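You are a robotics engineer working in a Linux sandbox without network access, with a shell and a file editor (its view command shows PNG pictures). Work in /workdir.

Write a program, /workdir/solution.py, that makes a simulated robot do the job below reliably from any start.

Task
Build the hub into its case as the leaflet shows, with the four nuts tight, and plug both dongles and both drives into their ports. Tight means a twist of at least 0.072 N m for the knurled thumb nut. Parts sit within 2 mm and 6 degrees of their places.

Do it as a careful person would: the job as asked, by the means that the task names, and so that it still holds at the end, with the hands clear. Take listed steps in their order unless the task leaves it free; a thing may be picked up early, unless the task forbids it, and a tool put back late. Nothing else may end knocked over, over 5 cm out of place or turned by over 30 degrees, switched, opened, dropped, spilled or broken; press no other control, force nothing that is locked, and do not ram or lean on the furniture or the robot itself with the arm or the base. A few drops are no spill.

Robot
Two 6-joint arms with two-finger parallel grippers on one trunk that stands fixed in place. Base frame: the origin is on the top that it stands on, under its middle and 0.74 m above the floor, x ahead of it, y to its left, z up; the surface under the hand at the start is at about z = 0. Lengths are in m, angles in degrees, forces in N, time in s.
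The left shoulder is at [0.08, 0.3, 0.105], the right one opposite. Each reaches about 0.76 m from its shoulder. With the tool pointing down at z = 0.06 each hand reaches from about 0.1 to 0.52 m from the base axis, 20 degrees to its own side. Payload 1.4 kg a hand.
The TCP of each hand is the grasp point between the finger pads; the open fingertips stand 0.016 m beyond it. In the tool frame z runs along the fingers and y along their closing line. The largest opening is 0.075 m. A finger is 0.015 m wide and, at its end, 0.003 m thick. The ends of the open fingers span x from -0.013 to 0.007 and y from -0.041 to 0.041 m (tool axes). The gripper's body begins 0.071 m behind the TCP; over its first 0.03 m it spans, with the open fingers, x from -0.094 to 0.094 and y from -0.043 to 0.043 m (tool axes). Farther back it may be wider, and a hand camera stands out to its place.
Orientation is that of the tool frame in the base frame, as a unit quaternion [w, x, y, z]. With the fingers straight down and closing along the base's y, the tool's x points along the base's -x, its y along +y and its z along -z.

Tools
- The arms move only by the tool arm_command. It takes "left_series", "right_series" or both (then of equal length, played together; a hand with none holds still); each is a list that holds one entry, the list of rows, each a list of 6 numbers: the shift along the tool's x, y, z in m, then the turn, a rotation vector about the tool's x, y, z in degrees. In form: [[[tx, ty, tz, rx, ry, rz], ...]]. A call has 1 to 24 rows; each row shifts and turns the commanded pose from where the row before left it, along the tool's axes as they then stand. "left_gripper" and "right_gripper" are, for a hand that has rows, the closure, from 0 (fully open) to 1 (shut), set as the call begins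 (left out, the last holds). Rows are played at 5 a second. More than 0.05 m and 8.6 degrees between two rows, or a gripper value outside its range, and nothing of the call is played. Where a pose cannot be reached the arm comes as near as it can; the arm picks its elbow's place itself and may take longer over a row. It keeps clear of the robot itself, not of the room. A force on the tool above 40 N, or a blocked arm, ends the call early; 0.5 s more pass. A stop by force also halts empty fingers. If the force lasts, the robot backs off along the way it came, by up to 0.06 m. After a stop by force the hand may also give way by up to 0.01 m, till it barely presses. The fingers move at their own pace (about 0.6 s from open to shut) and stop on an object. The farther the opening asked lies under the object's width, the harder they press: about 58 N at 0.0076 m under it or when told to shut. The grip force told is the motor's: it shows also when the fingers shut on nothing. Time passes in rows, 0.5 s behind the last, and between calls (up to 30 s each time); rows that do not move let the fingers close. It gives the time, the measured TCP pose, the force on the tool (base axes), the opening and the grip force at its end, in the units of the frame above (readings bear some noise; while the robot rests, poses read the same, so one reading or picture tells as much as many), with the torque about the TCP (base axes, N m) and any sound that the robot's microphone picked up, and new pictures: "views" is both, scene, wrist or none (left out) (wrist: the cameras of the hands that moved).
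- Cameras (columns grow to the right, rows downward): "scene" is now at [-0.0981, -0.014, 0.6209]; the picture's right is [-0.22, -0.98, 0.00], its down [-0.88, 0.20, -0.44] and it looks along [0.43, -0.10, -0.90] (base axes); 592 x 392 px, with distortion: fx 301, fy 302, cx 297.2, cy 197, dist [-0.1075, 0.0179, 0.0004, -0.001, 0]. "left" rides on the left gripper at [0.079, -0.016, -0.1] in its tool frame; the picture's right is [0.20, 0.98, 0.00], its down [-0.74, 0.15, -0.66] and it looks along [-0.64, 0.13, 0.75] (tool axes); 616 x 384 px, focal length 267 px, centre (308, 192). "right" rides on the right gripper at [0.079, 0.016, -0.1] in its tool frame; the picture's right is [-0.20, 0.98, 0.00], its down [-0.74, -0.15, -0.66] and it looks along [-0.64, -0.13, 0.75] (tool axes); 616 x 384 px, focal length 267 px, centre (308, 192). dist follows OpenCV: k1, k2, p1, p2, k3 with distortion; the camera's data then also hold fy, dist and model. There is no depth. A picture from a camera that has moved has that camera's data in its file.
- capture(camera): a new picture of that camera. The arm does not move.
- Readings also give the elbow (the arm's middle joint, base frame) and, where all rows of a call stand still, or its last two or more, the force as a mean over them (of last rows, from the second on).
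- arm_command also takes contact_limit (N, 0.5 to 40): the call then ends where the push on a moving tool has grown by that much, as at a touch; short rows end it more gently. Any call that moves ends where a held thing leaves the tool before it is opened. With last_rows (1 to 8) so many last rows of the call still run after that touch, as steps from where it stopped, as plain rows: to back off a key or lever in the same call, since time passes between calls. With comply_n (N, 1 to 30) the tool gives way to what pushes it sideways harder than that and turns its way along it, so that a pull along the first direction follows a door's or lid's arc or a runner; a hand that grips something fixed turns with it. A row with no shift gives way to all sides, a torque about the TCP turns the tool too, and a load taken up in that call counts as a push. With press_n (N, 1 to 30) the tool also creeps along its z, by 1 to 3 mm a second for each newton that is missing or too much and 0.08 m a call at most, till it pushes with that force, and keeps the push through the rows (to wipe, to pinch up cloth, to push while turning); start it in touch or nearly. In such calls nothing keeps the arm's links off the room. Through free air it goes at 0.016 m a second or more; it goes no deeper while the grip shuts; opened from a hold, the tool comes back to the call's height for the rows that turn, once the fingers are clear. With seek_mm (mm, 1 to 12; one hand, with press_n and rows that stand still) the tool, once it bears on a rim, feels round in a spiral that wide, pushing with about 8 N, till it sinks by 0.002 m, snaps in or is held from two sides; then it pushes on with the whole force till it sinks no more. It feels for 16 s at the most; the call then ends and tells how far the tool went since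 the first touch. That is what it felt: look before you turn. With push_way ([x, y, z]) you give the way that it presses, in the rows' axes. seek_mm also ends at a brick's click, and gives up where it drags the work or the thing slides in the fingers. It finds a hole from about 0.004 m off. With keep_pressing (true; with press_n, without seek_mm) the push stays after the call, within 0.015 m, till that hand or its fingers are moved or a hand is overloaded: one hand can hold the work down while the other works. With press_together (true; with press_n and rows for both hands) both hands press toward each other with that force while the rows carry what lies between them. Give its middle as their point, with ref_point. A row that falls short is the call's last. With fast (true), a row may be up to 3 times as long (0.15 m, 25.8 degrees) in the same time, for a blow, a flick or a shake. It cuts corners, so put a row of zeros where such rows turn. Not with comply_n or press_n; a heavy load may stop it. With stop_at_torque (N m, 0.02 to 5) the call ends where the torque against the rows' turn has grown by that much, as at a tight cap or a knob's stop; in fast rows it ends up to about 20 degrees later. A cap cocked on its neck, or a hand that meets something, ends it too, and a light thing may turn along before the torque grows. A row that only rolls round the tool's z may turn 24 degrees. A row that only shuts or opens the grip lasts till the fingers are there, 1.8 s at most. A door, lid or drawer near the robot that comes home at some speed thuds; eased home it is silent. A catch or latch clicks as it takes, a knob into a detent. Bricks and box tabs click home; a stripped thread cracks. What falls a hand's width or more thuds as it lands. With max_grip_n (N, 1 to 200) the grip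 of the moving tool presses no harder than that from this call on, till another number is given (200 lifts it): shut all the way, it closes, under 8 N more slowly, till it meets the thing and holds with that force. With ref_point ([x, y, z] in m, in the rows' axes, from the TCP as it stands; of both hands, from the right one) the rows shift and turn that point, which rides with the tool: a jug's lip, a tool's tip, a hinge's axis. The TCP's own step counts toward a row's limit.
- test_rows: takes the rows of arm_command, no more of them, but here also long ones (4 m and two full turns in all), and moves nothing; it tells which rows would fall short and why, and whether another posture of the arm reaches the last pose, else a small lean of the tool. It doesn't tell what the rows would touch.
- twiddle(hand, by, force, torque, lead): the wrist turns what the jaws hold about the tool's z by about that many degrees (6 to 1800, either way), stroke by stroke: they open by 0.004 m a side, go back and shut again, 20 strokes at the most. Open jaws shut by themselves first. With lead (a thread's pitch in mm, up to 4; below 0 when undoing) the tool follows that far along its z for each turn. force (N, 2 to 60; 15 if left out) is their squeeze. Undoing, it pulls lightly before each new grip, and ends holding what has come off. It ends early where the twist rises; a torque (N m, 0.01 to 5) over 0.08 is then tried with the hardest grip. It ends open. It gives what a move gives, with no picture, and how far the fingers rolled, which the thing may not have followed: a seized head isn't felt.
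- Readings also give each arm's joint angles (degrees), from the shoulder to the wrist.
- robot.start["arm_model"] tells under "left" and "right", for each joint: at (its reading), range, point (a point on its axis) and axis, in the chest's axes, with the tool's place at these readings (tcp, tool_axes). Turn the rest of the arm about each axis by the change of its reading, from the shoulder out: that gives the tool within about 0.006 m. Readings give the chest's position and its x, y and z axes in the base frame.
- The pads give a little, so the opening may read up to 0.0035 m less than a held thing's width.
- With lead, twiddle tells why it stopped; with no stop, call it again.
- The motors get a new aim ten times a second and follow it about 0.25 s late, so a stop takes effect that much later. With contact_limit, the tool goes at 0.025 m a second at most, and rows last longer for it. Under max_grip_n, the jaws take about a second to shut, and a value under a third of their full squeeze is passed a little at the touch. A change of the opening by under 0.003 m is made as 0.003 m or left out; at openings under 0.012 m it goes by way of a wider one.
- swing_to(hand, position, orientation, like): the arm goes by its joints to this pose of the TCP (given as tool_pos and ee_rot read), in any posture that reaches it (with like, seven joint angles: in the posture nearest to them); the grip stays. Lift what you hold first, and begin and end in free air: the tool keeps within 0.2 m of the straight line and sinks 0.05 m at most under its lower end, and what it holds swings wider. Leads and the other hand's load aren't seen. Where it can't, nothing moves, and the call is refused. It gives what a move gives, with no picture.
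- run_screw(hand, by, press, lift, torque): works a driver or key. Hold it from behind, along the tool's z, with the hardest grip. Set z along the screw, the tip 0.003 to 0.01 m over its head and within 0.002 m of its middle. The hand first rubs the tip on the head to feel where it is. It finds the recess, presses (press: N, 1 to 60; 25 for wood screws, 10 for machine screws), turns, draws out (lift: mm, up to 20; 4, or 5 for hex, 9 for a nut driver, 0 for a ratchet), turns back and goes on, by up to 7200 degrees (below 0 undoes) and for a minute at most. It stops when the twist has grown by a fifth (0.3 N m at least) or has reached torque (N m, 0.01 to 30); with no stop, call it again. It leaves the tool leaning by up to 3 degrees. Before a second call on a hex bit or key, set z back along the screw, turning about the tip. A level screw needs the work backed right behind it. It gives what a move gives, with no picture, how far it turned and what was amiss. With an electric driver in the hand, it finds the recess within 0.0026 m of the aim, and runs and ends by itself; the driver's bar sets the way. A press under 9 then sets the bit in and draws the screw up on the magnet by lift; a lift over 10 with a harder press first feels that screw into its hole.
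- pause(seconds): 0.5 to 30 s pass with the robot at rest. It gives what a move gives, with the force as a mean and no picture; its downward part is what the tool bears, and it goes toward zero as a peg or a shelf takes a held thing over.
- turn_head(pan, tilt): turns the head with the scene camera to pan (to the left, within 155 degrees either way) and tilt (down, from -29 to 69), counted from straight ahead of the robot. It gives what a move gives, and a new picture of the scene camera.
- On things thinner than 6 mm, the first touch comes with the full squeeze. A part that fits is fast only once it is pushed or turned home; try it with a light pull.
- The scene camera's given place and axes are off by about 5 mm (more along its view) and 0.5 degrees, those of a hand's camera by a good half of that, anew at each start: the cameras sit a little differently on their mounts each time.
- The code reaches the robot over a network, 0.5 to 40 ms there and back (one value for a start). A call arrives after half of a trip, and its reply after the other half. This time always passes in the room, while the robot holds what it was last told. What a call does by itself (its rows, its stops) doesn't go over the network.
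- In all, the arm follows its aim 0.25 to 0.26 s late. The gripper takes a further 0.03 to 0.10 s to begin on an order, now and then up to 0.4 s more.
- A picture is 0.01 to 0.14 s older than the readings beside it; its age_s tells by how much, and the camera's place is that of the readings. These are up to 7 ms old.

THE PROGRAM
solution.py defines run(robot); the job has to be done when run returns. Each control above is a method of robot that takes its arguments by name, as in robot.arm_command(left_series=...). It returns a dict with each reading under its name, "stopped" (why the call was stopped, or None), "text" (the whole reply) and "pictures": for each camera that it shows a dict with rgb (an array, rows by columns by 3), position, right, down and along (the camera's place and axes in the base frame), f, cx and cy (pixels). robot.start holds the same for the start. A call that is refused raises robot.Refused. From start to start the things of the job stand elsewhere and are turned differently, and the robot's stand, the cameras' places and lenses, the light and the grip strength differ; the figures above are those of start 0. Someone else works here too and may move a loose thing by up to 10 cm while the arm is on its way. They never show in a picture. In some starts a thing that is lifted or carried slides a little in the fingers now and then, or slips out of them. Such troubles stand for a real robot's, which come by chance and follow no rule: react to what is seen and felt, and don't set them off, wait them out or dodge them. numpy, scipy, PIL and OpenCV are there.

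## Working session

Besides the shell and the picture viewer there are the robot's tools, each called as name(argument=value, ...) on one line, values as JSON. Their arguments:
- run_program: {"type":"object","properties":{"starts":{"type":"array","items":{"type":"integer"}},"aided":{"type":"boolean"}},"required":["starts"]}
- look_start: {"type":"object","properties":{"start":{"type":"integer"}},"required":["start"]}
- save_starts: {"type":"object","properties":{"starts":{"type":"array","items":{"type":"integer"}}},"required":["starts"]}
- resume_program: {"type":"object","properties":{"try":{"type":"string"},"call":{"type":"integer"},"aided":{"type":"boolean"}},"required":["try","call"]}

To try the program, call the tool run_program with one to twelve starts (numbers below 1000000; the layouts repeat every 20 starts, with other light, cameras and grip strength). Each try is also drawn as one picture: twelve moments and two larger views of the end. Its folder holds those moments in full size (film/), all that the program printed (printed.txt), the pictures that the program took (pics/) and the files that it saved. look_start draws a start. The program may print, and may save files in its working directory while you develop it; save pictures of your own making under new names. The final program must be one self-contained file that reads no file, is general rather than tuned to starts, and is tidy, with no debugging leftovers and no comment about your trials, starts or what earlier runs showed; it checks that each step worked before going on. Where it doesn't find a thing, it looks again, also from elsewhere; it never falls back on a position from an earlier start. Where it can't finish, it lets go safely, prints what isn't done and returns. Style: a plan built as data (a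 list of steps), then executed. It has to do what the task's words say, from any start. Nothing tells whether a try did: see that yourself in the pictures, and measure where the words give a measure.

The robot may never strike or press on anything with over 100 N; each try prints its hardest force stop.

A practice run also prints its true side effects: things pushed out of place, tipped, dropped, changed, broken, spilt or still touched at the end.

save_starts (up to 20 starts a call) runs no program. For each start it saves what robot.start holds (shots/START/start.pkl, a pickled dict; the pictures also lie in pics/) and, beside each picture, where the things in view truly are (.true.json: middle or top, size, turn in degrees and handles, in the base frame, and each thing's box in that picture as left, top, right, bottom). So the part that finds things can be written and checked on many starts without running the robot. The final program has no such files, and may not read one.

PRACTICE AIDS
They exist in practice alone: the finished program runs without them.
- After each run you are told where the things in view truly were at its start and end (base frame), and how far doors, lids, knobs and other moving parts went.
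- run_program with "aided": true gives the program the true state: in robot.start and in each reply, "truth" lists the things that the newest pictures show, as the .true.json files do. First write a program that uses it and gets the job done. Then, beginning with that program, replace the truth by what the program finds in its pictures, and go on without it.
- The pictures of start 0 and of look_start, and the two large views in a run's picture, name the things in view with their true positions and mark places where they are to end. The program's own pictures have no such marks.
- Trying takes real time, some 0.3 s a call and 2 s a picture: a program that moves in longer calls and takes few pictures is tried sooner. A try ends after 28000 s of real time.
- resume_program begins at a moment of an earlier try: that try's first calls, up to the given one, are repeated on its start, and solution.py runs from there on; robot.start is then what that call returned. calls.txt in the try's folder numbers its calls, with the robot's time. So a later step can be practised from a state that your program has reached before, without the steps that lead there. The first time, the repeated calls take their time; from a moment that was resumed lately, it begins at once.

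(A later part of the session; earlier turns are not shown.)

```bash
cd /workdir; wc -l src/*.py; cat src/70_skills.py
```

```text
   92 src/00_head.py
   72 src/10_solids.py
  105 src/20_kit.py
  238 src/30_view.py
  314 src/40_arm.py
  202 src/50_bench.py
  168 src/60_moves.py
  159 src/65_find.py
  405 src/70_skills.py
   31 src/90_run.py
 1786 total
# ---------------------------------------------------------------- handling parts


class Handler(Finder):
    """Takes parts, carries them and lays them down."""

    def check_load(self, arm, view, touching=None):
        """Corrects how the part sits in the jaws. Along `touching` (world axes) its place is known from a touch."""
        part, spreads = arm.load, [np.diag([0.4, 0.15, 0.4, 0, 1, 0]), np.diag([2, 0.2, 2, 0, 6, 0])]
        if touching is not None:
            way = touching @ arm.pose[:3, :3]
            for spread in spreads:
                spread[:3, 0], spread[:3, 2] = 3 * spread[0, 0] * unit(np.cross((0, 1, 0), way)), 0.2 * way
        fits = []
        for spread in spreads:
            fits.append(Fit(view, view.bodies, [part], {part: along_axes(part.pose, spread)}, search=(1.5, 1), spacing=1.5))
            fits[-1].undo()
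        fit = fits[int(fits[1].share > fits[0].share + 0.15)]
        fit.put(fit.values * (fit.share > 0.3))
        return fit

    def pick(self, move):
        arm, part, pegged = move.arm, move.part, is_pegged(move.part)
        rise = apply(part.pose, part.kind.points)[:, 2].max() - lowest(part.pose @ move.grasp, FINGER_POINTS) + 3
        self.travel(arm, arm.eased(shift(z=[rise + 5]) @ part.pose @ move.grasp)[0], width=move.width + 2 * GAP)
        fit = locate(self.look(arm), part, (3, 3, 0, 0, 0, 9), [part.kind.dim])
        if not fit.holds and len(fit.good) > 15:
            self.lose(part, part.pose[:3, 3])
            raise Trouble(f'the {part.kind.name} is not where it was')
        goal = part.pose @ move.grasp
        arm.settle(arm.eased(shift(z=[rise]) @ goal)[0], within=1.5)
        if not arm.settle(goal, within=1.0):
            raise Trouble(f'the hand does not get down to the {part.kind.name}')
        arm.grip(move.width - part.kind.squeeze)
        if arm.squeeze < 4 or not move.width - 4.5 < arm.width < np.ptp(apply(inv(move.grasp), part.kind.points)[:, 1]) + 1:
            self.lose(part, part.pose[:3, 3])
            raise Trouble(f'the jaws did not close on the {part.kind.name}')
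        self.loose.remove(part)
        part.hold(inv(move.grasp))
        arm.load = part
        # Pressed on its support, the part is at a known height, and so one picture tells how it sits in the jaws.
        arm.follow([shift(z=-3) @ goal] * 2, pace=2)
        view = self.look(arm, strained=True)
        part.pose = twist(twist_of(arm.mount @ inv(view.pose) @ goal) * (1, 0, 1, 0, 1, 0)) @ part.pose
        self.check_load(arm, view, touching=UP)
        if pegged:
            self.pull_off(arm, goal)
        arm.follow(arm.eased(shift(z=[7.5, 16]) @ goal), pace=4)
        if np.linalg.norm((part.pose - inv(move.grasp))[:3, 3]) > 4:
            raise Trouble(f'the {part.kind.name} sits badly in the jaws')

    def pull_off(self, arm, goal):
        """Lifts a spacer from its peg. One that binds would drag the board along, so it is twisted till it comes."""
        for angle in (20, -25, 30, -20, 25, -30):
            arm.follow(arm.eased(shift(z=[7.5, 7.5]) @ goal), pace=2.5)
            miss = arm.miss(goal)
            if miss[2] < -3.5:
                return
            say('   binds', miss, arm.force)
            arm.follow(arm.eased(frame(pos=2 * miss * (1, 1, 0)) @ goal @ spin(z=[0, angle, -angle, 0])), pace=3)
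        arm.follow([goal] * 2, pace=3)
        self.lose(arm.load, goal[:3, 3])
        self.let_go(arm)
        raise Trouble('the spacer does not come off its peg')

    def let_go(self, arm):
        arm.load = None
        arm.grip(arm.width + 2 * GAP)

    def rise(self, arm):
        arm.follow(arm.eased(shift(z=[7, 14, 20]) @ arm.pose), pace=7)

    def put_down(self, move):
        arm, kind = move.arm, move.part.kind
        goal = move.goal @ move.grasp
        self.travel(arm, arm.eased(shift(z=[10]) @ goal)[0])
        self.check_load(arm, self.look(arm))
        under = min(lowest(goal @ arm.load.pose, kind.points), lowest(goal, FINGER_POINTS))
        arm.settle(shift(z=MAT + 4 - under) @ goal, within=2)
        arm.follow([shift(z=MAT - 1.5 - under) @ goal] * 2, pace=2)
        self.loose.append(at_rest(kind, arm.pose @ arm.load.pose))
        self.let_go(arm)
        self.rise(arm)

    def free_spots(self, part):
        """Places on the mat with room for the fingers; first those that both arms reach well."""
        spots = triple(*grid(np.arange(-125, 126, 25), np.arange(-200, 201, 25), MAT))
        spots = spots[np.all(np.abs(spots[:, :2]) < BOARD - 0.6 * part.kind.radius - 15, axis=1)]
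        spots = spots[self.terrain(22, without=part).room(frame(pos=spots), np.zeros((1, 3))) > -1]
        return spots[np.argsort(np.max([np.linalg.norm(spots - arm.foot, axis=1) for arm in self.arms], 0))][:40:2]

    def lay_aside(self, part, picks):
        """The move that lays a part on the mat in one of these grasps."""
        planner = Planner(self, part)
        for spot in self.free_spots(part) if picks else []:
            for move in planner.to_ground(part, spot, picks):
                return move
        raise Trouble(f'no hand can move the {part.kind.name}')

    def dislodge(self, part):
        """Gets a part out of a corner in which no proper grasp fits, and looks how it has come to lie."""
        try:
            move = self.lay_aside(part, list(Planner(self, part).picks(part, CRAMPED)))
        except Trouble:
            self.lose(part, part.pose[:3, 3])
            raise
        self.pick(move)
        self.put_down(move)
        self.lose(self.loose[-1], move.goal[:3, 3])
        self.search()

    def fetch(self, kind, seat, way, back, liking):
        """Takes a part of this kind in a grasp that suits its seat, by way of the mat if there is none as it lies."""
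        seating = CASE @ seat, back * way, liking
        for _ in range(6):
            parts = self.find(kind)
            move = best_of(Planner(self, part).to_seat(part, *seating) for part in parts)
            if move:
                self.pick(move)
                move.way = way
                return move
            moves = (Planner(self, part).stopover(part, self.free_spots(part), *seating) for part in parts)
            move = next(filter(None, moves), None)
            if move:
                self.pick(move)
                self.put_down(move)
            else:
                self.dislodge(parts[0])
        raise Trouble(f'the {kind.name} does not come to lie so that it can be taken')

    def clear_hands(self):
        """Takes the hands off whatever they touch; what they still hold is laid on the mat."""
        for arm in self.arms:
            if arm.has_lost_load:
                self.lose(arm.load, apply(arm.pose, TIP))
                arm.load = None
        for arm in sorted(self.arms, key=lambda arm: arm.load is None):
            if not arm.parked:
                arm.press(arm.pose, 0 * UP)
                if arm.load and arm.load.kind.front:
                    # A plug is drawn back first; if it stays in its port, it is left there.
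                    clear = frame(pos=-14 * (arm.pose @ arm.load.pose)[:3, 0]) @ arm.pose
                    arm.follow([clear] * 2, pace=3)
                    if np.linalg.norm(arm.miss(clear)) > 9:
                        arm.load = None
                if not arm.load and arm.squeeze > 4 and arm.width > 2:
                    self.let_go(arm)
                self.rise(arm)
        for arm in self.arms:
            if arm.load:
                self.put_down(self.lay_aside(arm.load, [(arm, arm.width, inv(arm.load.pose)[None], np.zeros(1))]))


# ---------------------------------------------------------------- fitting parts

# How far beside the aim each further peck goes: across the jaws' closing line, and along it.
PECKS = np.vstack([np.zeros((3, 2)), ring(1.05, count=6)[[0, 3, 1, 4, 2, 5]], (0, 0), ring(2, count=10)[[0, 5, 1, 6, 4, 9, 2, 7, 3, 8]]])
STROKE = -7.5 * np.arange(30)   # the turns that a nut goes through in one grip
CONE = 1.8                      # how far a nut sinks on a post's tip before it is turned
PITCH, TURNS = 0.5, 9           # a nut's thread, and the turns within which it must get tight
TWIST = 0.1                     # N m; a nut is turned till it has twice taken that much more than when it ran free
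SOCKET = 9.5                    # how far a plug goes in
# The rising pushes (N) on a plug, each with how far it is past the port's rim by then if it is in line.
PUSHES = [(4, 0.5), (7, 1.2), (10, 1.9), (12.5, 2.6), (15, 3.9)]
BRACE = 18                      # N with which the other hand holds the board down during the harder ones
ATTEMPTS = 7


def outward(tools):
    """Merit of tool poses whose camera looks away from the case's middle, and so sees the held part against the mat."""
    return 3 * np.minimum((unit(tools[:, :2, 3] - CASE[:2, 3]) * -tools[:, :2, 0]).sum(1), 0.5)


def mouth_of(kind, seat):
    """How high over its seat a part meets the tips of the posts."""
    return POST_TIP - seat[2, 3] + kind.heights[0]


def sweep(arm, poses):
    """Through how many of the poses in a row the arm can go."""
    return np.minimum.accumulate(arm.leeway(poses).min(1) > 0).sum()


class Worker(Handler):
    """Puts parts in their places."""

    def __init__(self, robot):
        super().__init__(robot)
        self.threaded, self.twists = None, []   # the move of a nut that is on its post, and its twist every 30 degrees
        self.rim = 0.0                          # the least depth at which the plug in hand has been stopped

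    def seat_of(self, move, back=0.0):
        return self.case.pose @ inv(CASE) @ frame(pos=np.multiply.outer(back, move.way)) @ move.goal

    def aim(self, move, back):
        """The tool's pose that holds the part that far back from its seat."""
        return self.seat_of(move, back) @ inv(move.part.pose)

    def line_ups(self, move, mouth):
        """Lines the part up where it begins to enter, `mouth` back from its seat, again and again with small side steps."""
        arm = move.arm
        for across, along in PECKS[:7] if move.part.kind.is_round else PECKS:
            arm.follow([self.aim(move, mouth + 5)], pace=3)
            view = self.look(arm)
            if not view.placed:
                raise Trouble('the case is not where it was')
            self.check_load(arm, view)
            jaws = arm.pose[:3, 1]
            aside = frame(pos=along * jaws + across * np.cross(move.way, jaws))
            arm.approach(aside @ self.aim(move, mouth + 3), 5 * move.way)
            say('   peck', across, along)
            yield aside
        raise Trouble(f'the {move.part.kind.name} does not go in')

    def slip_on(self, move, mouth, depth, lead=0.0):
        """Pecks at the posts with the part till it goes on. One with a `lead` goes on only that far, as a picture has to tell."""
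        arm, part = move.arm, move.part
        self.travel(arm, arm.eased(self.aim(move, [mouth + 9]))[0])
        for count, aside in enumerate(self.line_ups(move, mouth)):
            for further in (0, 5):
                arm.follow([aside @ self.aim(move, mouth - depth - further)] * 2, pace=1.5)
                miss = arm.miss(self.aim(move, mouth))
                say('   pecked', miss, arm.force)
                if not lead and miss[2] > min(5.5, mouth - 2) and np.linalg.norm(miss[:2]) < 2.5:
                    return
                if lead or not part.kind.is_round or not 2.5 < miss[2] < 5.5:
                    break
            if miss[2] < 5 and part.kind.is_round:
                view = self.look(arm, strained=True)
                self.check_load(arm, view)
                tool = view.pose @ inv(arm.mount)
                placed = tool @ part.pose
                off = (self.seat_of(move, mouth - lead) - placed)[:3, 3]
                say('   blocked', off, np.cross(unit((placed - view.pose)[:3, 3]), off))
                if lead and np.linalg.norm(np.cross(unit((placed - view.pose)[:3, 3]), off)) < 1.0 + 0.1 * count:
                    part.pose = inv(tool) @ frame(pos=off) @ placed
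                    return
                part.pose = inv(tool) @ shift(z=off[2] + lead - 0.3) @ placed
                self.check_load(arm, view, touching=UP)

    def stack(self, kind, seat):
        """Slips a spacer or a plate over the posts and down to its seat."""
        mouth = mouth_of(kind, seat)
        move = self.fetch(kind, seat, UP, mouth + 4, lambda arm, tools: kind.is_round * outward(tools) - 0.08 * np.abs(tilt_of(tools) - 12))
        self.slip_on(move, mouth, min(9, mouth + 2))
        move.arm.follow([self.aim(move, -0.5)] * 2, pace=3)
        say('   down', move.arm.miss(self.aim(move, 0)), move.arm.force)
        self.let_go(move.arm)

    def stroke(self, move, height, hold):
        """Turns the nut as far as the wrist allows or till it is tight, opens the jaws, and tells whether it is tight."""
        arm, twists = move.arm, self.twists
        poses = self.seat_of(move, height) @ spin(z=STROKE) @ hold
        for last in range(4, max(sweep(arm, poses) - 1, 5), 4):
            arm.follow(poses[last - 3:last + 1])
            twists.append(arm.twisting)
            if len(twists) > 20 and sorted(twists[-4:])[-2] > np.median(twists) + TWIST:
                say('   tight', np.median(twists), np.array(twists[-9:]) - np.median(twists), len(twists))
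                self.let_go(arm)
                return True
        self.let_go(arm)
        arm.follow(shift(z=1) @ poses[last::-1])
        return False

    def screw(self, kind, seat):
        """Sets a nut on its post and turns it down, stroke by stroke, till the twist has risen enough."""
        def liking(arm, tools):
            roll = arm.sign * arm.joints_for(tools)[:, 5]
            turned = CASE @ seat @ spin(z=-60) @ inv(CASE @ seat) @ tools
            fine = (np.abs(tilt_of(tools)) < 6) & (roll > 45) & (arm.leeway(turned).min(1) > 0)
            return np.where(fine, -np.abs(tilt_of(tools)) - 0.05 * np.abs(roll - 100), -np.inf)

        mouth = mouth_of(kind, seat)
        if not self.threaded:
            move = self.fetch(kind, seat, UP, mouth + 2, liking)
            self.slip_on(move, mouth, 6, lead=CONE)
            self.threaded, self.twists, move.arm.load = move, [], None
            self.stroke(move, mouth - CONE - 2, inv(move.part.pose))
        move, arm, enough = self.threaded, self.threaded.arm, len(self.twists) + 12 * TURNS
        nut = Part(kind, self.seat_of(move, mouth))
        holds = inv(nut.pose) @ grasps(nut, *grid(YAWS, (0, 2.5, 5)))
        hold = max(holds, key=lambda hold: sweep(arm, nut.pose @ spin(z=STROKE) @ hold) - abs(tilt_of(hold)))
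        say('   hold', sweep(arm, nut.pose @ spin(z=STROKE) @ hold), tilt_of(hold), len(self.twists))
        over = arm.eased(self.seat_of(move, [mouth + 10]) @ hold)[0]
        self.travel(arm, over, width=move.width + 2 * GAP)
        arm.settle(over, within=1.5)
        while len(self.twists) < enough:
            height = max(mouth - CONE - PITCH * len(self.twists) / 12, 0.3)
            self.look(arm)
            if not arm.settle(self.seat_of(move, height) @ hold, within=1.2):
                raise Trouble('the hand does not get down to the nut')
            arm.grip(move.width - 9)
            if arm.width < move.width - 4:
                self.threaded = None
                self.lose(move.part, CASE[:3, 3])
                raise Trouble('the nut has fallen off its post')
            if self.stroke(move, height, hold):
                self.threaded = None
                return
        raise Trouble('the nut does not get tight')

    def brace(self, arm):
        """Presses the board down near the edge on the arm's own side, so that a push does not slide it."""
        x, y, yaws, tilts = grid(np.arange(-120, 121, 30), (170, 200), (-30, 0, 30), (0, 15))
        tools = shift(x, y * arm.sign, MAT) @ attitude(yaws, tilts) @ frame(pos=-TIP)
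        merits = Planner(self, None).rate(arm, shift(z=2) @ tools, 20) + 0.05 * y - 0.01 * np.abs(x)
        arm.parked, goal = False, tools[merits.argmax()]
        self.fly(arm, shift(z=15) @ goal, width=0)
        arm.follow([shift(z=-2) @ goal] * 2, pace=2.5)
        arm.press(goal, -BRACE * UP)

    def push_home(self, move, aside):
        """Pushes a plug ever harder while it gives, till it snaps home. A share of the push goes down, so that the case does not tip."""
        arm, mouth = move.arm, self.aim(move, SOCKET)
        arm.follow([aside @ self.aim(move, SOCKET - 3)] * 2, pace=1.5)
        depth = arm.miss(mouth) @ move.way
        for force, least in PUSHES:
            if force > 8 and not arm.mate.push.any():
                self.brace(arm.mate)
            arm.press(aside @ self.aim(move, max(SOCKET - depth - 2, 2)), -force * (move.way + 0.17 * UP))
            depth = arm.miss(mouth) @ move.way
            say('    push', force, depth)
            self.rim = np.clip(depth, -1.5, self.rim)
            if 'snap' in arm.heard or depth < self.rim + least or np.linalg.norm(arm.miss(mouth) - depth * move.way) > 3.2:
                break
        say('   pushed', depth, twist_of(inv(self.seat_of(move, SOCKET)) @ arm.pose @ move.part.pose), arm.heard)

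    def draw_back(self, move):
        """Takes a plug that has not snapped home straight out of the port again."""
        arm, clear = move.arm, self.aim(move, SOCKET + 3)
        for pull in (0, 3):
            if arm.miss(clear) @ move.way > 2:
                arm.press(frame(pos=move.way * (arm.miss(clear) @ move.way)) @ arm.pose, pull * move.way)
        arm.relax()

    def plug_in(self, kind, seat):
        """Pushes a plug into its port with the hand on that side, while the other one holds the board."""
        def liking(arm, tools):
            return -0.03 * np.abs(tilt_of(tools) - 25) - (0 if arm.sign * seat[1, 3] > 0 else np.inf)

        move = self.fetch(kind, seat, -seat[:3, 0], SOCKET + 9, liking)
        arm, self.rim = move.arm, 0.3
        arm.heard = arm.mate.heard = ''
        self.travel(arm, self.aim(move, SOCKET + 9))
        for aside in self.line_ups(move, SOCKET):
            with contextlib.suppress(Trouble):
                self.push_home(move, aside)
            for each in (arm, arm.mate):
                each.unsettle(1.0 * (not arm.mate.parked))
                each.relax()
            if 'snap' in arm.heard + arm.mate.heard:
                break
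            self.draw_back(move)
        arm.load = None

    def confirm(self, kind, seat):
        """Tells by pictures whether a part is at its seat; if so, it counts to the case from then on."""
        place = (CASE @ seat)[:3, 3]
        nearest = min(self.arms, key=lambda arm: np.linalg.norm(apply(arm.pose, TIP) - place))
        for view in itertools.chain([self.look(nearest)], self.tour(place[None], np.ones(1), 4)):
            part = Part(kind, self.case.pose @ seat)
            fit = locate(view, part, (0.3, 2, 0.5, 0, 0, 0) if kind.front else (0.4, 0.4, 2, 0, 0, 1), [kind.dim])
            off = np.linalg.norm((part.pose - self.case.pose @ seat)[:3, 3])
            say('   confirm', fit.share, len(fit.good), (part.pose - self.case.pose @ seat)[:3, 3])
            if fit.holds and off < 2:
                self.case.solids = self.case.solids + [solid.moved(seat) for solid in kind.solids]
                return True
        self.lose(part, place)
        return False

    def carry_out(self, skill, kind, seat):
        """Does one step of the plan, and begins again from where things are if something goes wrong."""
        self.failed, fitted, trouble = [], False, None
        for _ in range(ATTEMPTS):
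            try:
                if trouble and not fitted:
                    self.clear_hands()
                    self.search()
                if not fitted:
                    getattr(self, skill)(kind, seat)
                    fitted = True
                self.clear_hands()
                if self.confirm(kind, seat):
                    return
                fitted, trouble = False, Trouble(f'the {kind.name} is not at its seat')
            except Trouble as latest:
                trouble = latest
                self.failed.append(self.attempted)
            say('RETRY', trouble)
        raise trouble

    def prepare(self):
        for arm in self.arms:
            self.get_bearings(arm)
        self.search()

    def finish(self):
        """Leaves the hands empty and clear of the work, as far as they can move."""
        for action in [self.clear_hands] + [functools.partial(self.park, arm) for arm in self.arms]:
            try:
                action()
            except Exception as trouble:
                print(f'While clearing the hands: {trouble}.')
```

```bash
cd /workdir; cat src/40_arm.py
```

```text
# ---------------------------------------------------------------- the arms

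FINGER = np.array([[5.51, -0.05, 14.74], [5.84, 2.75, 15.34], [-5.05, 0, 14.92], [-4, 2, 13.5], [7.37, 0.04, 0.27],
                   [6.07, 7.63, -12.47], [-27.69, 0.68, -9.97], [-23.23, 1.76, -9.16], [-17.54, 0, 1.23],
                   [7.09, 2.94, -48.03], [6.24, 23.02, -49.59], [-62.79, 2.95, -49.22], [-62, 10, -50]])
TIP = np.array([0, 0, 15.2])        # the point between the fingertips
OPEN = 75.0
LEEWAY = 1.5                        # kept from the joints' limits
FINGERS = {s: [Solid(FINGER[:9] * (1, s, 1), BLACK), Solid(FINGER[[4, 5, 6, 7, 9, 10, 11, 12]] * (1, s, 1), BLACK),
               box((-60, 9), (-12 * s, 28 * s), (-80, -46), BLACK, sharp=False)] for s in SIGNS}
FINGER_POINTS = np.vstack([FINGERS[1][0].dotted(2), FINGERS[1][1].dotted(5)])
PALM_POINTS = np.vstack([triple(*grid(np.linspace(-94, 94, 20), np.linspace(-43, 43, 10), -71)),
                         triple(*grid((-94, 104), np.linspace(-43, 43, 6), (-85, -100, -125))),
                         [(x, y, z) for x, y in ring(60, count=12) for z in (-130, -165, -200)]])
BULGES = np.array([(-30, 0, -80, 147), (60, 0, -100, 109), (-60, 0, 20, 147)])     # points on the hand, and the room they need


def fingers(width):
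    return [Body(FINGERS[s], shift(y=s * width / 2), held=True) for s in SIGNS]


def hand_points(width):
    """Points on the hand in the tool frame, to check where it has room."""
    finger = FINGER_POINTS + (0, width / 2, 0)
    return np.vstack([finger, finger * (1, -1, 1), PALM_POINTS])


def attitude(yaw, tilt):
    """The tool's turn with level jaws: its camera looks along `yaw`, and its fingers lean that way by `tilt`."""
    return spin(z=yaw) @ spin(y=180 - np.asarray(tilt))


class Chain:
    """An arm's six joints as the robot describes them, in its base frame."""

    def __init__(self, start, side):
        model, chest = start['arm_model'][side], np.array(start['chest position'])
        self.real = np.flatnonzero(np.any(model['axis'], axis=1))
        self.at, self.range, points, axes = (np.array(model[key], float)[self.real] for key in ('at', 'range', 'point', 'axis'))
        self.points, self.axes = 1000 * (points + chest), unit(axes)
        self.tool = frame(Rotation.from_matrix(np.transpose(model['tool_axes'])).as_matrix(), 1000 * (model['tcp'] + chest))
        self.wrist = self.points[5] + self.axes[5] * ((self.points[4] - self.points[5]) @ self.axes[5])
        self.screws = np.zeros((6, 4, 4))
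        self.screws[:, :3, :3] = np.cross(np.eye(3), self.axes[:, None])
        self.screws[:, :3, 3] = np.cross(self.points, self.axes)

    def joint(self, index, change):
        change, screw = np.radians(change)[..., None, None], self.screws[index]
        return np.eye(4) + np.sin(change) * screw + (1 - np.cos(change)) * (screw @ screw)

    def links(self, joints):
        return list(itertools.accumulate((self.joint(k, joints[..., k] - self.at[k]) for k in range(6)), np.matmul))

    def pose(self, joints):
        return self.links(joints)[5] @ self.tool

    def solve(self, poses):
        """The joint angles for tool poses, elbow up. Beyond its reach the elbow's angle runs out of range."""
        (foot, shoulder, elbow, cuff), (upright, across, _, _, side, roll) = self.points[:4], self.axes
        moved = poses @ inv(self.tool)
        swing = angle_about(upright, self.wrist - foot, apply(moved, self.wrist) - foot)
        moved = self.joint(0, -swing) @ moved
        pointing = moved[..., :3, :3] @ roll
        way = np.sign(across @ np.cross(side, roll))
        wave = way * np.degrees(np.arcsin(np.clip(pointing @ across, -1, 1)) - np.arcsin(roll @ across))
        waved = self.joint(4, wave)[..., :3, :3]
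        pitch = angle_about(across, waved @ roll, pointing)
        pitched = self.joint(3, pitch)[..., :3, :3]
        rolled = angle_about(roll, side, np.swapaxes(pitched @ waved, -1, -2) @ moved[..., :3, :3] @ side)
        span = apply(moved, self.wrist) - pitched @ (self.wrist - cuff) - shoulder
        upper, fore = elbow - shoulder, cuff - elbow
        cosine = ((span ** 2).sum(-1) - upper @ upper - fore @ fore) / (2 * np.sqrt((upper @ upper) * (fore @ fore)))
        bend = np.degrees(np.arccos(np.clip(cosine, -1, 1))) - angle_about(across, upper, fore)
        lift = angle_about(across, upper + self.joint(2, bend)[..., :3, :3] @ fore, span)
        return self.at + np.stack([swing, lift, bend - 100 * np.maximum(cosine - 1, 0), pitch - lift - bend, wave, rolled], -1)

    def torques(self, joints, force):
        """The torques (N m) on the joints from the arm's own weight, and from a force on the fingertips."""
        links = self.links(joints)
        points = np.array([apply(link, point) for link, point in zip(links, self.points)])
        axes = np.array([link[:3, :3] @ axis for link, axis in zip(links, self.axes)])
        centres = np.vstack([(points[:4] + points[1:5]) / 2, points[5], apply(links[5] @ self.tool, (10, 0, -95))])
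        carried = np.triu(np.tile((0, 1.5, 1.0, 0.47, 0.4, 0.75), (6, 1)))
        levers = np.array([carried @ centres - carried.sum(1)[:, None] * points, apply(links[5] @ self.tool, TIP) - points])
        return (np.cross(levers, np.array([-9.81 * UP, force])[:, None]) * axes).sum(-1) / 1000


class Arm:
    """An arm whose true pose is kept from its readings and from errors that are learnt from its pictures."""

    # The errors: pose of the foot, joint offsets, sag for each N m, pose of the tool, and passing joint errors.
    FOOT, OFFSET, SAG, TOOL, PASSING = slice(0, 6), slice(6, 12), slice(12, 18), slice(18, 24), slice(24, 30)
    USUAL = np.r_[0, 0, 0, 0, -0.8, 0, np.zeros(6), 0, 0.05, 0, 0.45, 0.6, 0, np.zeros(12)]
    SPREAD = np.r_[12, 12, 6, 0.6, 0.6, 1, 1, 1.2, 1, 3, 2.5, 4, 0, 0.05, 0.08, 0.15, 0.2, 0,
                   0.7, 0.7, 0.7, 0.2, 0.2, 0.2, 0.06, 0.03, 0.03, 0.05, 0.05, 0.05]
    PLAY = np.array([0.12, 0, 0, 0, 0.05, 0.04])
    GIVE = np.degrees(1 / np.array([80, 80, 80, 10, 10, 10]))   # of each joint's motor, for each N m
    PICTURE_NOISE = np.diag([0.15, 0.15, 0.15, 0.05, 0.05, 0.05]) ** 2

    def __init__(self, robot, side, base):
        self.robot, self.side, self.base = robot, side, base
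        self.sign = 1 if side == 'left' else -1
        self.chain = Chain(robot.start, side)
        self.errors, self.doubt = self.USUAL.copy(), np.diag(self.SPREAD ** 2)
        self.joints, self.slack = self.chain.at, np.zeros(6)
        self.mate, self.load, self.parked, self.asked_width, self.heard = None, None, False, OPEN, ''
        self.take(robot.start)
        self.restart()
        self.mount = inv(self.read) @ View(robot.start['pictures'][side]).given

    def take(self, reply):
        w, x, y, z = reply[f'{self.side}_ee_rot']
        self.read = frame(Rotation.from_quat([x, y, z, w]).as_matrix(), 1000 * np.array(reply[f'{self.side}_tool_pos']))
        self.width, self.squeeze = 1000 * reply[f'{self.side}_grip_width'], reply[f'{self.side}_finger_force']
        self.force, self.torque = (self.base[:3, :3] @ reply[f'{self.side}_wrist_{name}'] for name in ('force', 'torque'))
        joints = self.chain.solve(self.read)
        change, self.joints = joints - self.joints, joints
        self.slack = np.clip(self.slack - change, -self.PLAY, self.PLAY)
        kept = np.ones(len(self.errors))
        kept[self.PASSING] = np.exp(-np.abs(change) / 0.5)
        self.errors = self.errors * kept
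        self.doubt = self.doubt * np.outer(kept, kept) + np.diag((1 - kept ** 2) * self.SPREAD ** 2)
        return reply

    def torques(self, joints):
        return self.chain.torques(joints, -self.push @ self.base[:3, :3])

    def misreading(self, joints, errors):
        """The true pose is the first of these poses, times the read one, times the second."""
        bent = joints + self.slack + errors[..., self.OFFSET] + errors[..., self.PASSING] + errors[..., self.SAG] * self.torques(joints).sum(0)
        foot = frame(pos=self.chain.points[0])
        return (self.base @ foot @ twist(errors[..., self.FOOT]) @ inv(foot),
                inv(self.chain.pose(joints)) @ self.chain.pose(bent) @ twist(errors[..., self.TOOL]))

    @property
    def pose(self):
        before, after = self.misreading(self.joints, self.errors)
        return before @ self.read @ after

    @property
    def foot(self):
        return apply(self.base, self.chain.points[0])

    def command_for(self, pose):
        """What to ask of the robot so that the tool comes to this pose and exerts its `push` there."""
        joints = self.joints_for(pose)
        for _ in range(2):
            before, after = self.misreading(joints, self.errors)
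            reading = inv(before) @ pose @ inv(after)
            joints = self.chain.solve(reading)
        return self.chain.pose(joints - self.GIVE * self.torques(joints)[1])

    def joints_for(self, poses):
        before, _ = self.misreading(self.joints, self.errors)
        bent = self.errors[self.OFFSET] + self.errors[self.SAG] * self.torques(self.joints).sum(0)
        return self.chain.solve(inv(before) @ poses @ inv(twist(self.errors[self.TOOL]))) - bent

    def between(self, goal, shares):
        """Poses on the way to the goal: the fingertips go round the arm's foot, and the hand turns as the joints would turn it."""
        ends = np.array([self.pose, goal])
        first, last = self.joints_for(ends)
        turned = self.chain.pose(first + np.outer(shares, last - first))
        fixes = twist_of(inv(self.base @ turned[[0, -1]]) @ ends)
        turned = self.base @ turned @ twist(fixes[0] + np.outer(shares, fixes[1] - fixes[0]))
        tips = apply(ends, TIP) - self.foot
        first, last = np.c_[heading(tips), np.linalg.norm(tips[:, :2], axis=1), tips[:, 2]]
        angles, radii, heights = (first + np.outer(shares, last - first)).T
        return frame(turned[:, :3, :3], self.foot + (spin(z=angles) @ shift(radii, 0, heights))[:, :3, 3]) @ frame(pos=-TIP)

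    def eased(self, poses):
        """The poses, rolled back and leant outward about the fingertips as far as the arm needs to reach them."""
        rolls, tips = self.joints_for(poses)[:, 5], apply(poses, TIP)
        excess = rolls - np.clip(rolls, *(self.chain.range[5] + (3, -3)))
        poses = poses @ spin(z=-excess * (self.chain.axes[5] @ self.chain.tool[:3, 2]))
        step = frame(turn(1.5 * unit(np.cross(tips - self.foot, UP))), tips) @ frame(pos=-tips)
        for _ in range(40):
            short = self.leeway(poses)[:, 2:4].min(1) < LEEWAY
            if not short.any():
                break
            poses[short] = step[short] @ poses[short]
        return poses

    def leeway(self, poses):
        """How far each joint stays from its limits at these poses and, last, the hand from its own shoulder and the other one."""
        joints = self.joints_for(poses)
        limits = np.minimum(joints - self.chain.range[:, 0] - (0, 0, 12, 0, 8, 2), self.chain.range[:, 1] - joints - (0, 0, 15, 0, 8, 2))
        away = apply(poses, BULGES[:, :3]) - self.foot
        away[..., 2] = np.maximum(away[..., 2] - 36, 0)
        apart = (apply(poses, np.outer((0, -130, -260), UP)) - self.mate.foot)[..., :2]
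        return np.c_[limits, (np.linalg.norm(away, axis=-1) - BULGES[:, 3]).min(-1) / 2, (np.linalg.norm(apart, axis=-1).min(-1) - 135) / 10]

    def camera_spread(self):
        """How far the camera may be off (the root of its covariance), and how the errors go with that."""
        before, after = self.misreading(self.joints, self.errors + 0.01 * np.eye(len(self.errors)))
        slopes = twist_of(inv(self.pose @ self.mount) @ before @ self.read @ after @ self.mount) / 0.01
        spread = np.linalg.cholesky(slopes.T @ self.doubt @ slopes + self.PICTURE_NOISE)
        return spread, self.doubt @ slopes @ np.linalg.inv(spread).T

    def learn(self, fit):
        """Takes in a fit in which this arm's view was the first free thing."""
        gain = self.camera_spread()[1]
        self.errors = self.errors + gain @ fit.values[:6]
        self.doubt = self.doubt - gain @ (np.eye(6) - fit.covariance[:6, :6]) @ gain.T

    def unsettle(self, distance, strained=False):
        """Allows for the board having slid that far, and for the arm being bent by a push."""
        self.doubt[self.FOOT, self.FOOT] += np.diag([distance, distance, 0, 0, 0, distance / 5]) ** 2
        self.doubt[self.PASSING, self.PASSING] += strained * np.diag([0.15, 0.15, 0.15, 0.4, 0.4, 0.4]) ** 2

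    def capture(self):
        return View(self.robot.capture(camera=self.side)['pictures'][self.side], self.pose @ self.mount, self.mount)

    def find_mount(self):
        """Finds where the camera sits on the hand from the outlines of the fingers at three openings."""
        backdrop = Body([box((-900, 100), (-900, 900), (60, 61), TABLE, sharp=False)])
        spread = (2, 2, 4, 0.2, 0.2, 0.2)
        for width, reaches in ((OPEN, (14, 9, 5, 3, 2)), (12, (4, 3, 2)), (40, (3, 2))):
            self.grip(width)
            view, pair = self.capture(), [Body(finger.solids, finger.pose) for finger in fingers(self.width)]
            view.pose = self.mount
            fit = Fit(view, pair + [backdrop], pair, {view: spread}, reaches, gap=2)
            self.mount, spread = view.pose, fit.roots[0] @ np.linalg.cholesky(fit.covariance)

    def play(self, rows, width=None):
        request = {f'{self.side}_series': [(np.array(rows) * (0.001, 0.001, 0.001, 1, 1, 1)).tolist()]}
        if width is not None:
            self.asked_width = float(np.clip(width, 0, OPEN))
            request[f'{self.side}_gripper'] = 1 - self.asked_width / OPEN
        reply = self.take(self.robot.arm_command(**request))
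        self.heard += str(reply.get('heard', ''))
        for row in rows:
            self.command = self.command @ twist(row)
        cut_short = reply['stopped'] or any('reach' in key or 'would meet' in key for key in reply)
        if cut_short:
            self.restart()
            self.mate.take(reply)
            if np.linalg.norm(self.mate.force) < 6:
                self.mate.restart()
        if self.has_lost_load:
            raise Trouble(f'the {self.load.kind.name} has slipped out of the fingers')
        if cut_short:
            raise Trouble(f'the {self.side} arm did not get through')

    @property
    def has_lost_load(self):
        return self.load is not None and self.squeeze < 2 and self.width < self.asked_width + 1.5

    @property
    def twisting(self):
        """How hard (N m) the hand twists clockwise, as seen from above: the mean of its reading and of what the wrist's lag tells."""
        lag = self.sign * (self.joints - self.chain.solve(self.command))[5]
        return (self.torque[2] + lag / self.GIVE[5]) / 2

    def restart(self):
        """Counts further moves from where the hand is."""
        self.command, self.trim, self.push = self.read, np.zeros(3), np.zeros(3)

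    def follow(self, poses, pace=25.0, width=None):
        """Moves through the poses, by `pace` in a row at most and in the steps of 0.1 mm that the robot takes."""
        rows, command = [], self.command
        for pose in poses:
            wanted = self.command_for(frame(pos=self.trim) @ pose)
            change = twist_of(inv(command) @ wanted)
            for left in range(int(max(np.linalg.norm(change[:3]) / pace, np.linalg.norm(change[3:]) / 8)) + 1, 0, -1):
                rows.append(np.round(twist_of(inv(command) @ wanted) / left, 1))
                command = command @ twist(rows[-1])
        for first in range(0, len(rows), 24):
            self.play(rows[first:first + 24], width)

    def miss(self, goal):
        """How far the fingertips are from where the goal puts them."""
        return apply(goal, TIP) - apply(self.pose, TIP)

    def approach(self, goal, back, across=0.45, tries=4):
        """Comes to the goal from `back` till it ends in line with it: coming the same way, the joints lag the same."""
        way = unit(back)
        for gain in (0.9, 0.7, 0.5, 0.5, 0.5)[:tries]:
            self.follow([frame(pos=back) @ goal] * 2 + [goal] * 2, pace=2.5)
            miss = self.miss(goal)
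            along = miss @ way
            if np.linalg.norm(miss - along * way) < across and abs(along) < 2:
                return
            miss, along = np.clip(miss, -3, 3), np.clip(along, -3, 3)
            self.trim = self.trim + gain * (miss - np.clip(along, -0.8, 0.8) * way)

    def settle(self, goal, within=0.7):
        """Goes to a pose nearby and shakes the friction out of the joints, lest the hand jump later. Tells whether the way was free."""
        trim = self.trim
        for _ in range(3):
            self.follow([goal, *shift(z=[2.6, -2.2, 1.8, -1.4, 1, -0.6, 0.3, 0]) @ goal], pace=5)
            miss = self.miss(goal)
            self.trim = self.trim + 0.8 * miss
            if np.linalg.norm(miss) < within:
                break
        free = self.trim[2] > trim[2] - 6
        if not free:
            self.trim = trim
        return free

    def press(self, goal, force):
        """Makes for the goal, and pushes with the force (N, world axes) besides."""
        self.push = force
        self.follow([goal] * 2, pace=2.5)

    def relax(self):
        """Ends a push, if there is one."""
        if self.push.any():
            with contextlib.suppress(Trouble):
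                self.press(self.pose, 0 * UP)

    def grip(self, width):
        self.play([np.zeros(6)], width)
```

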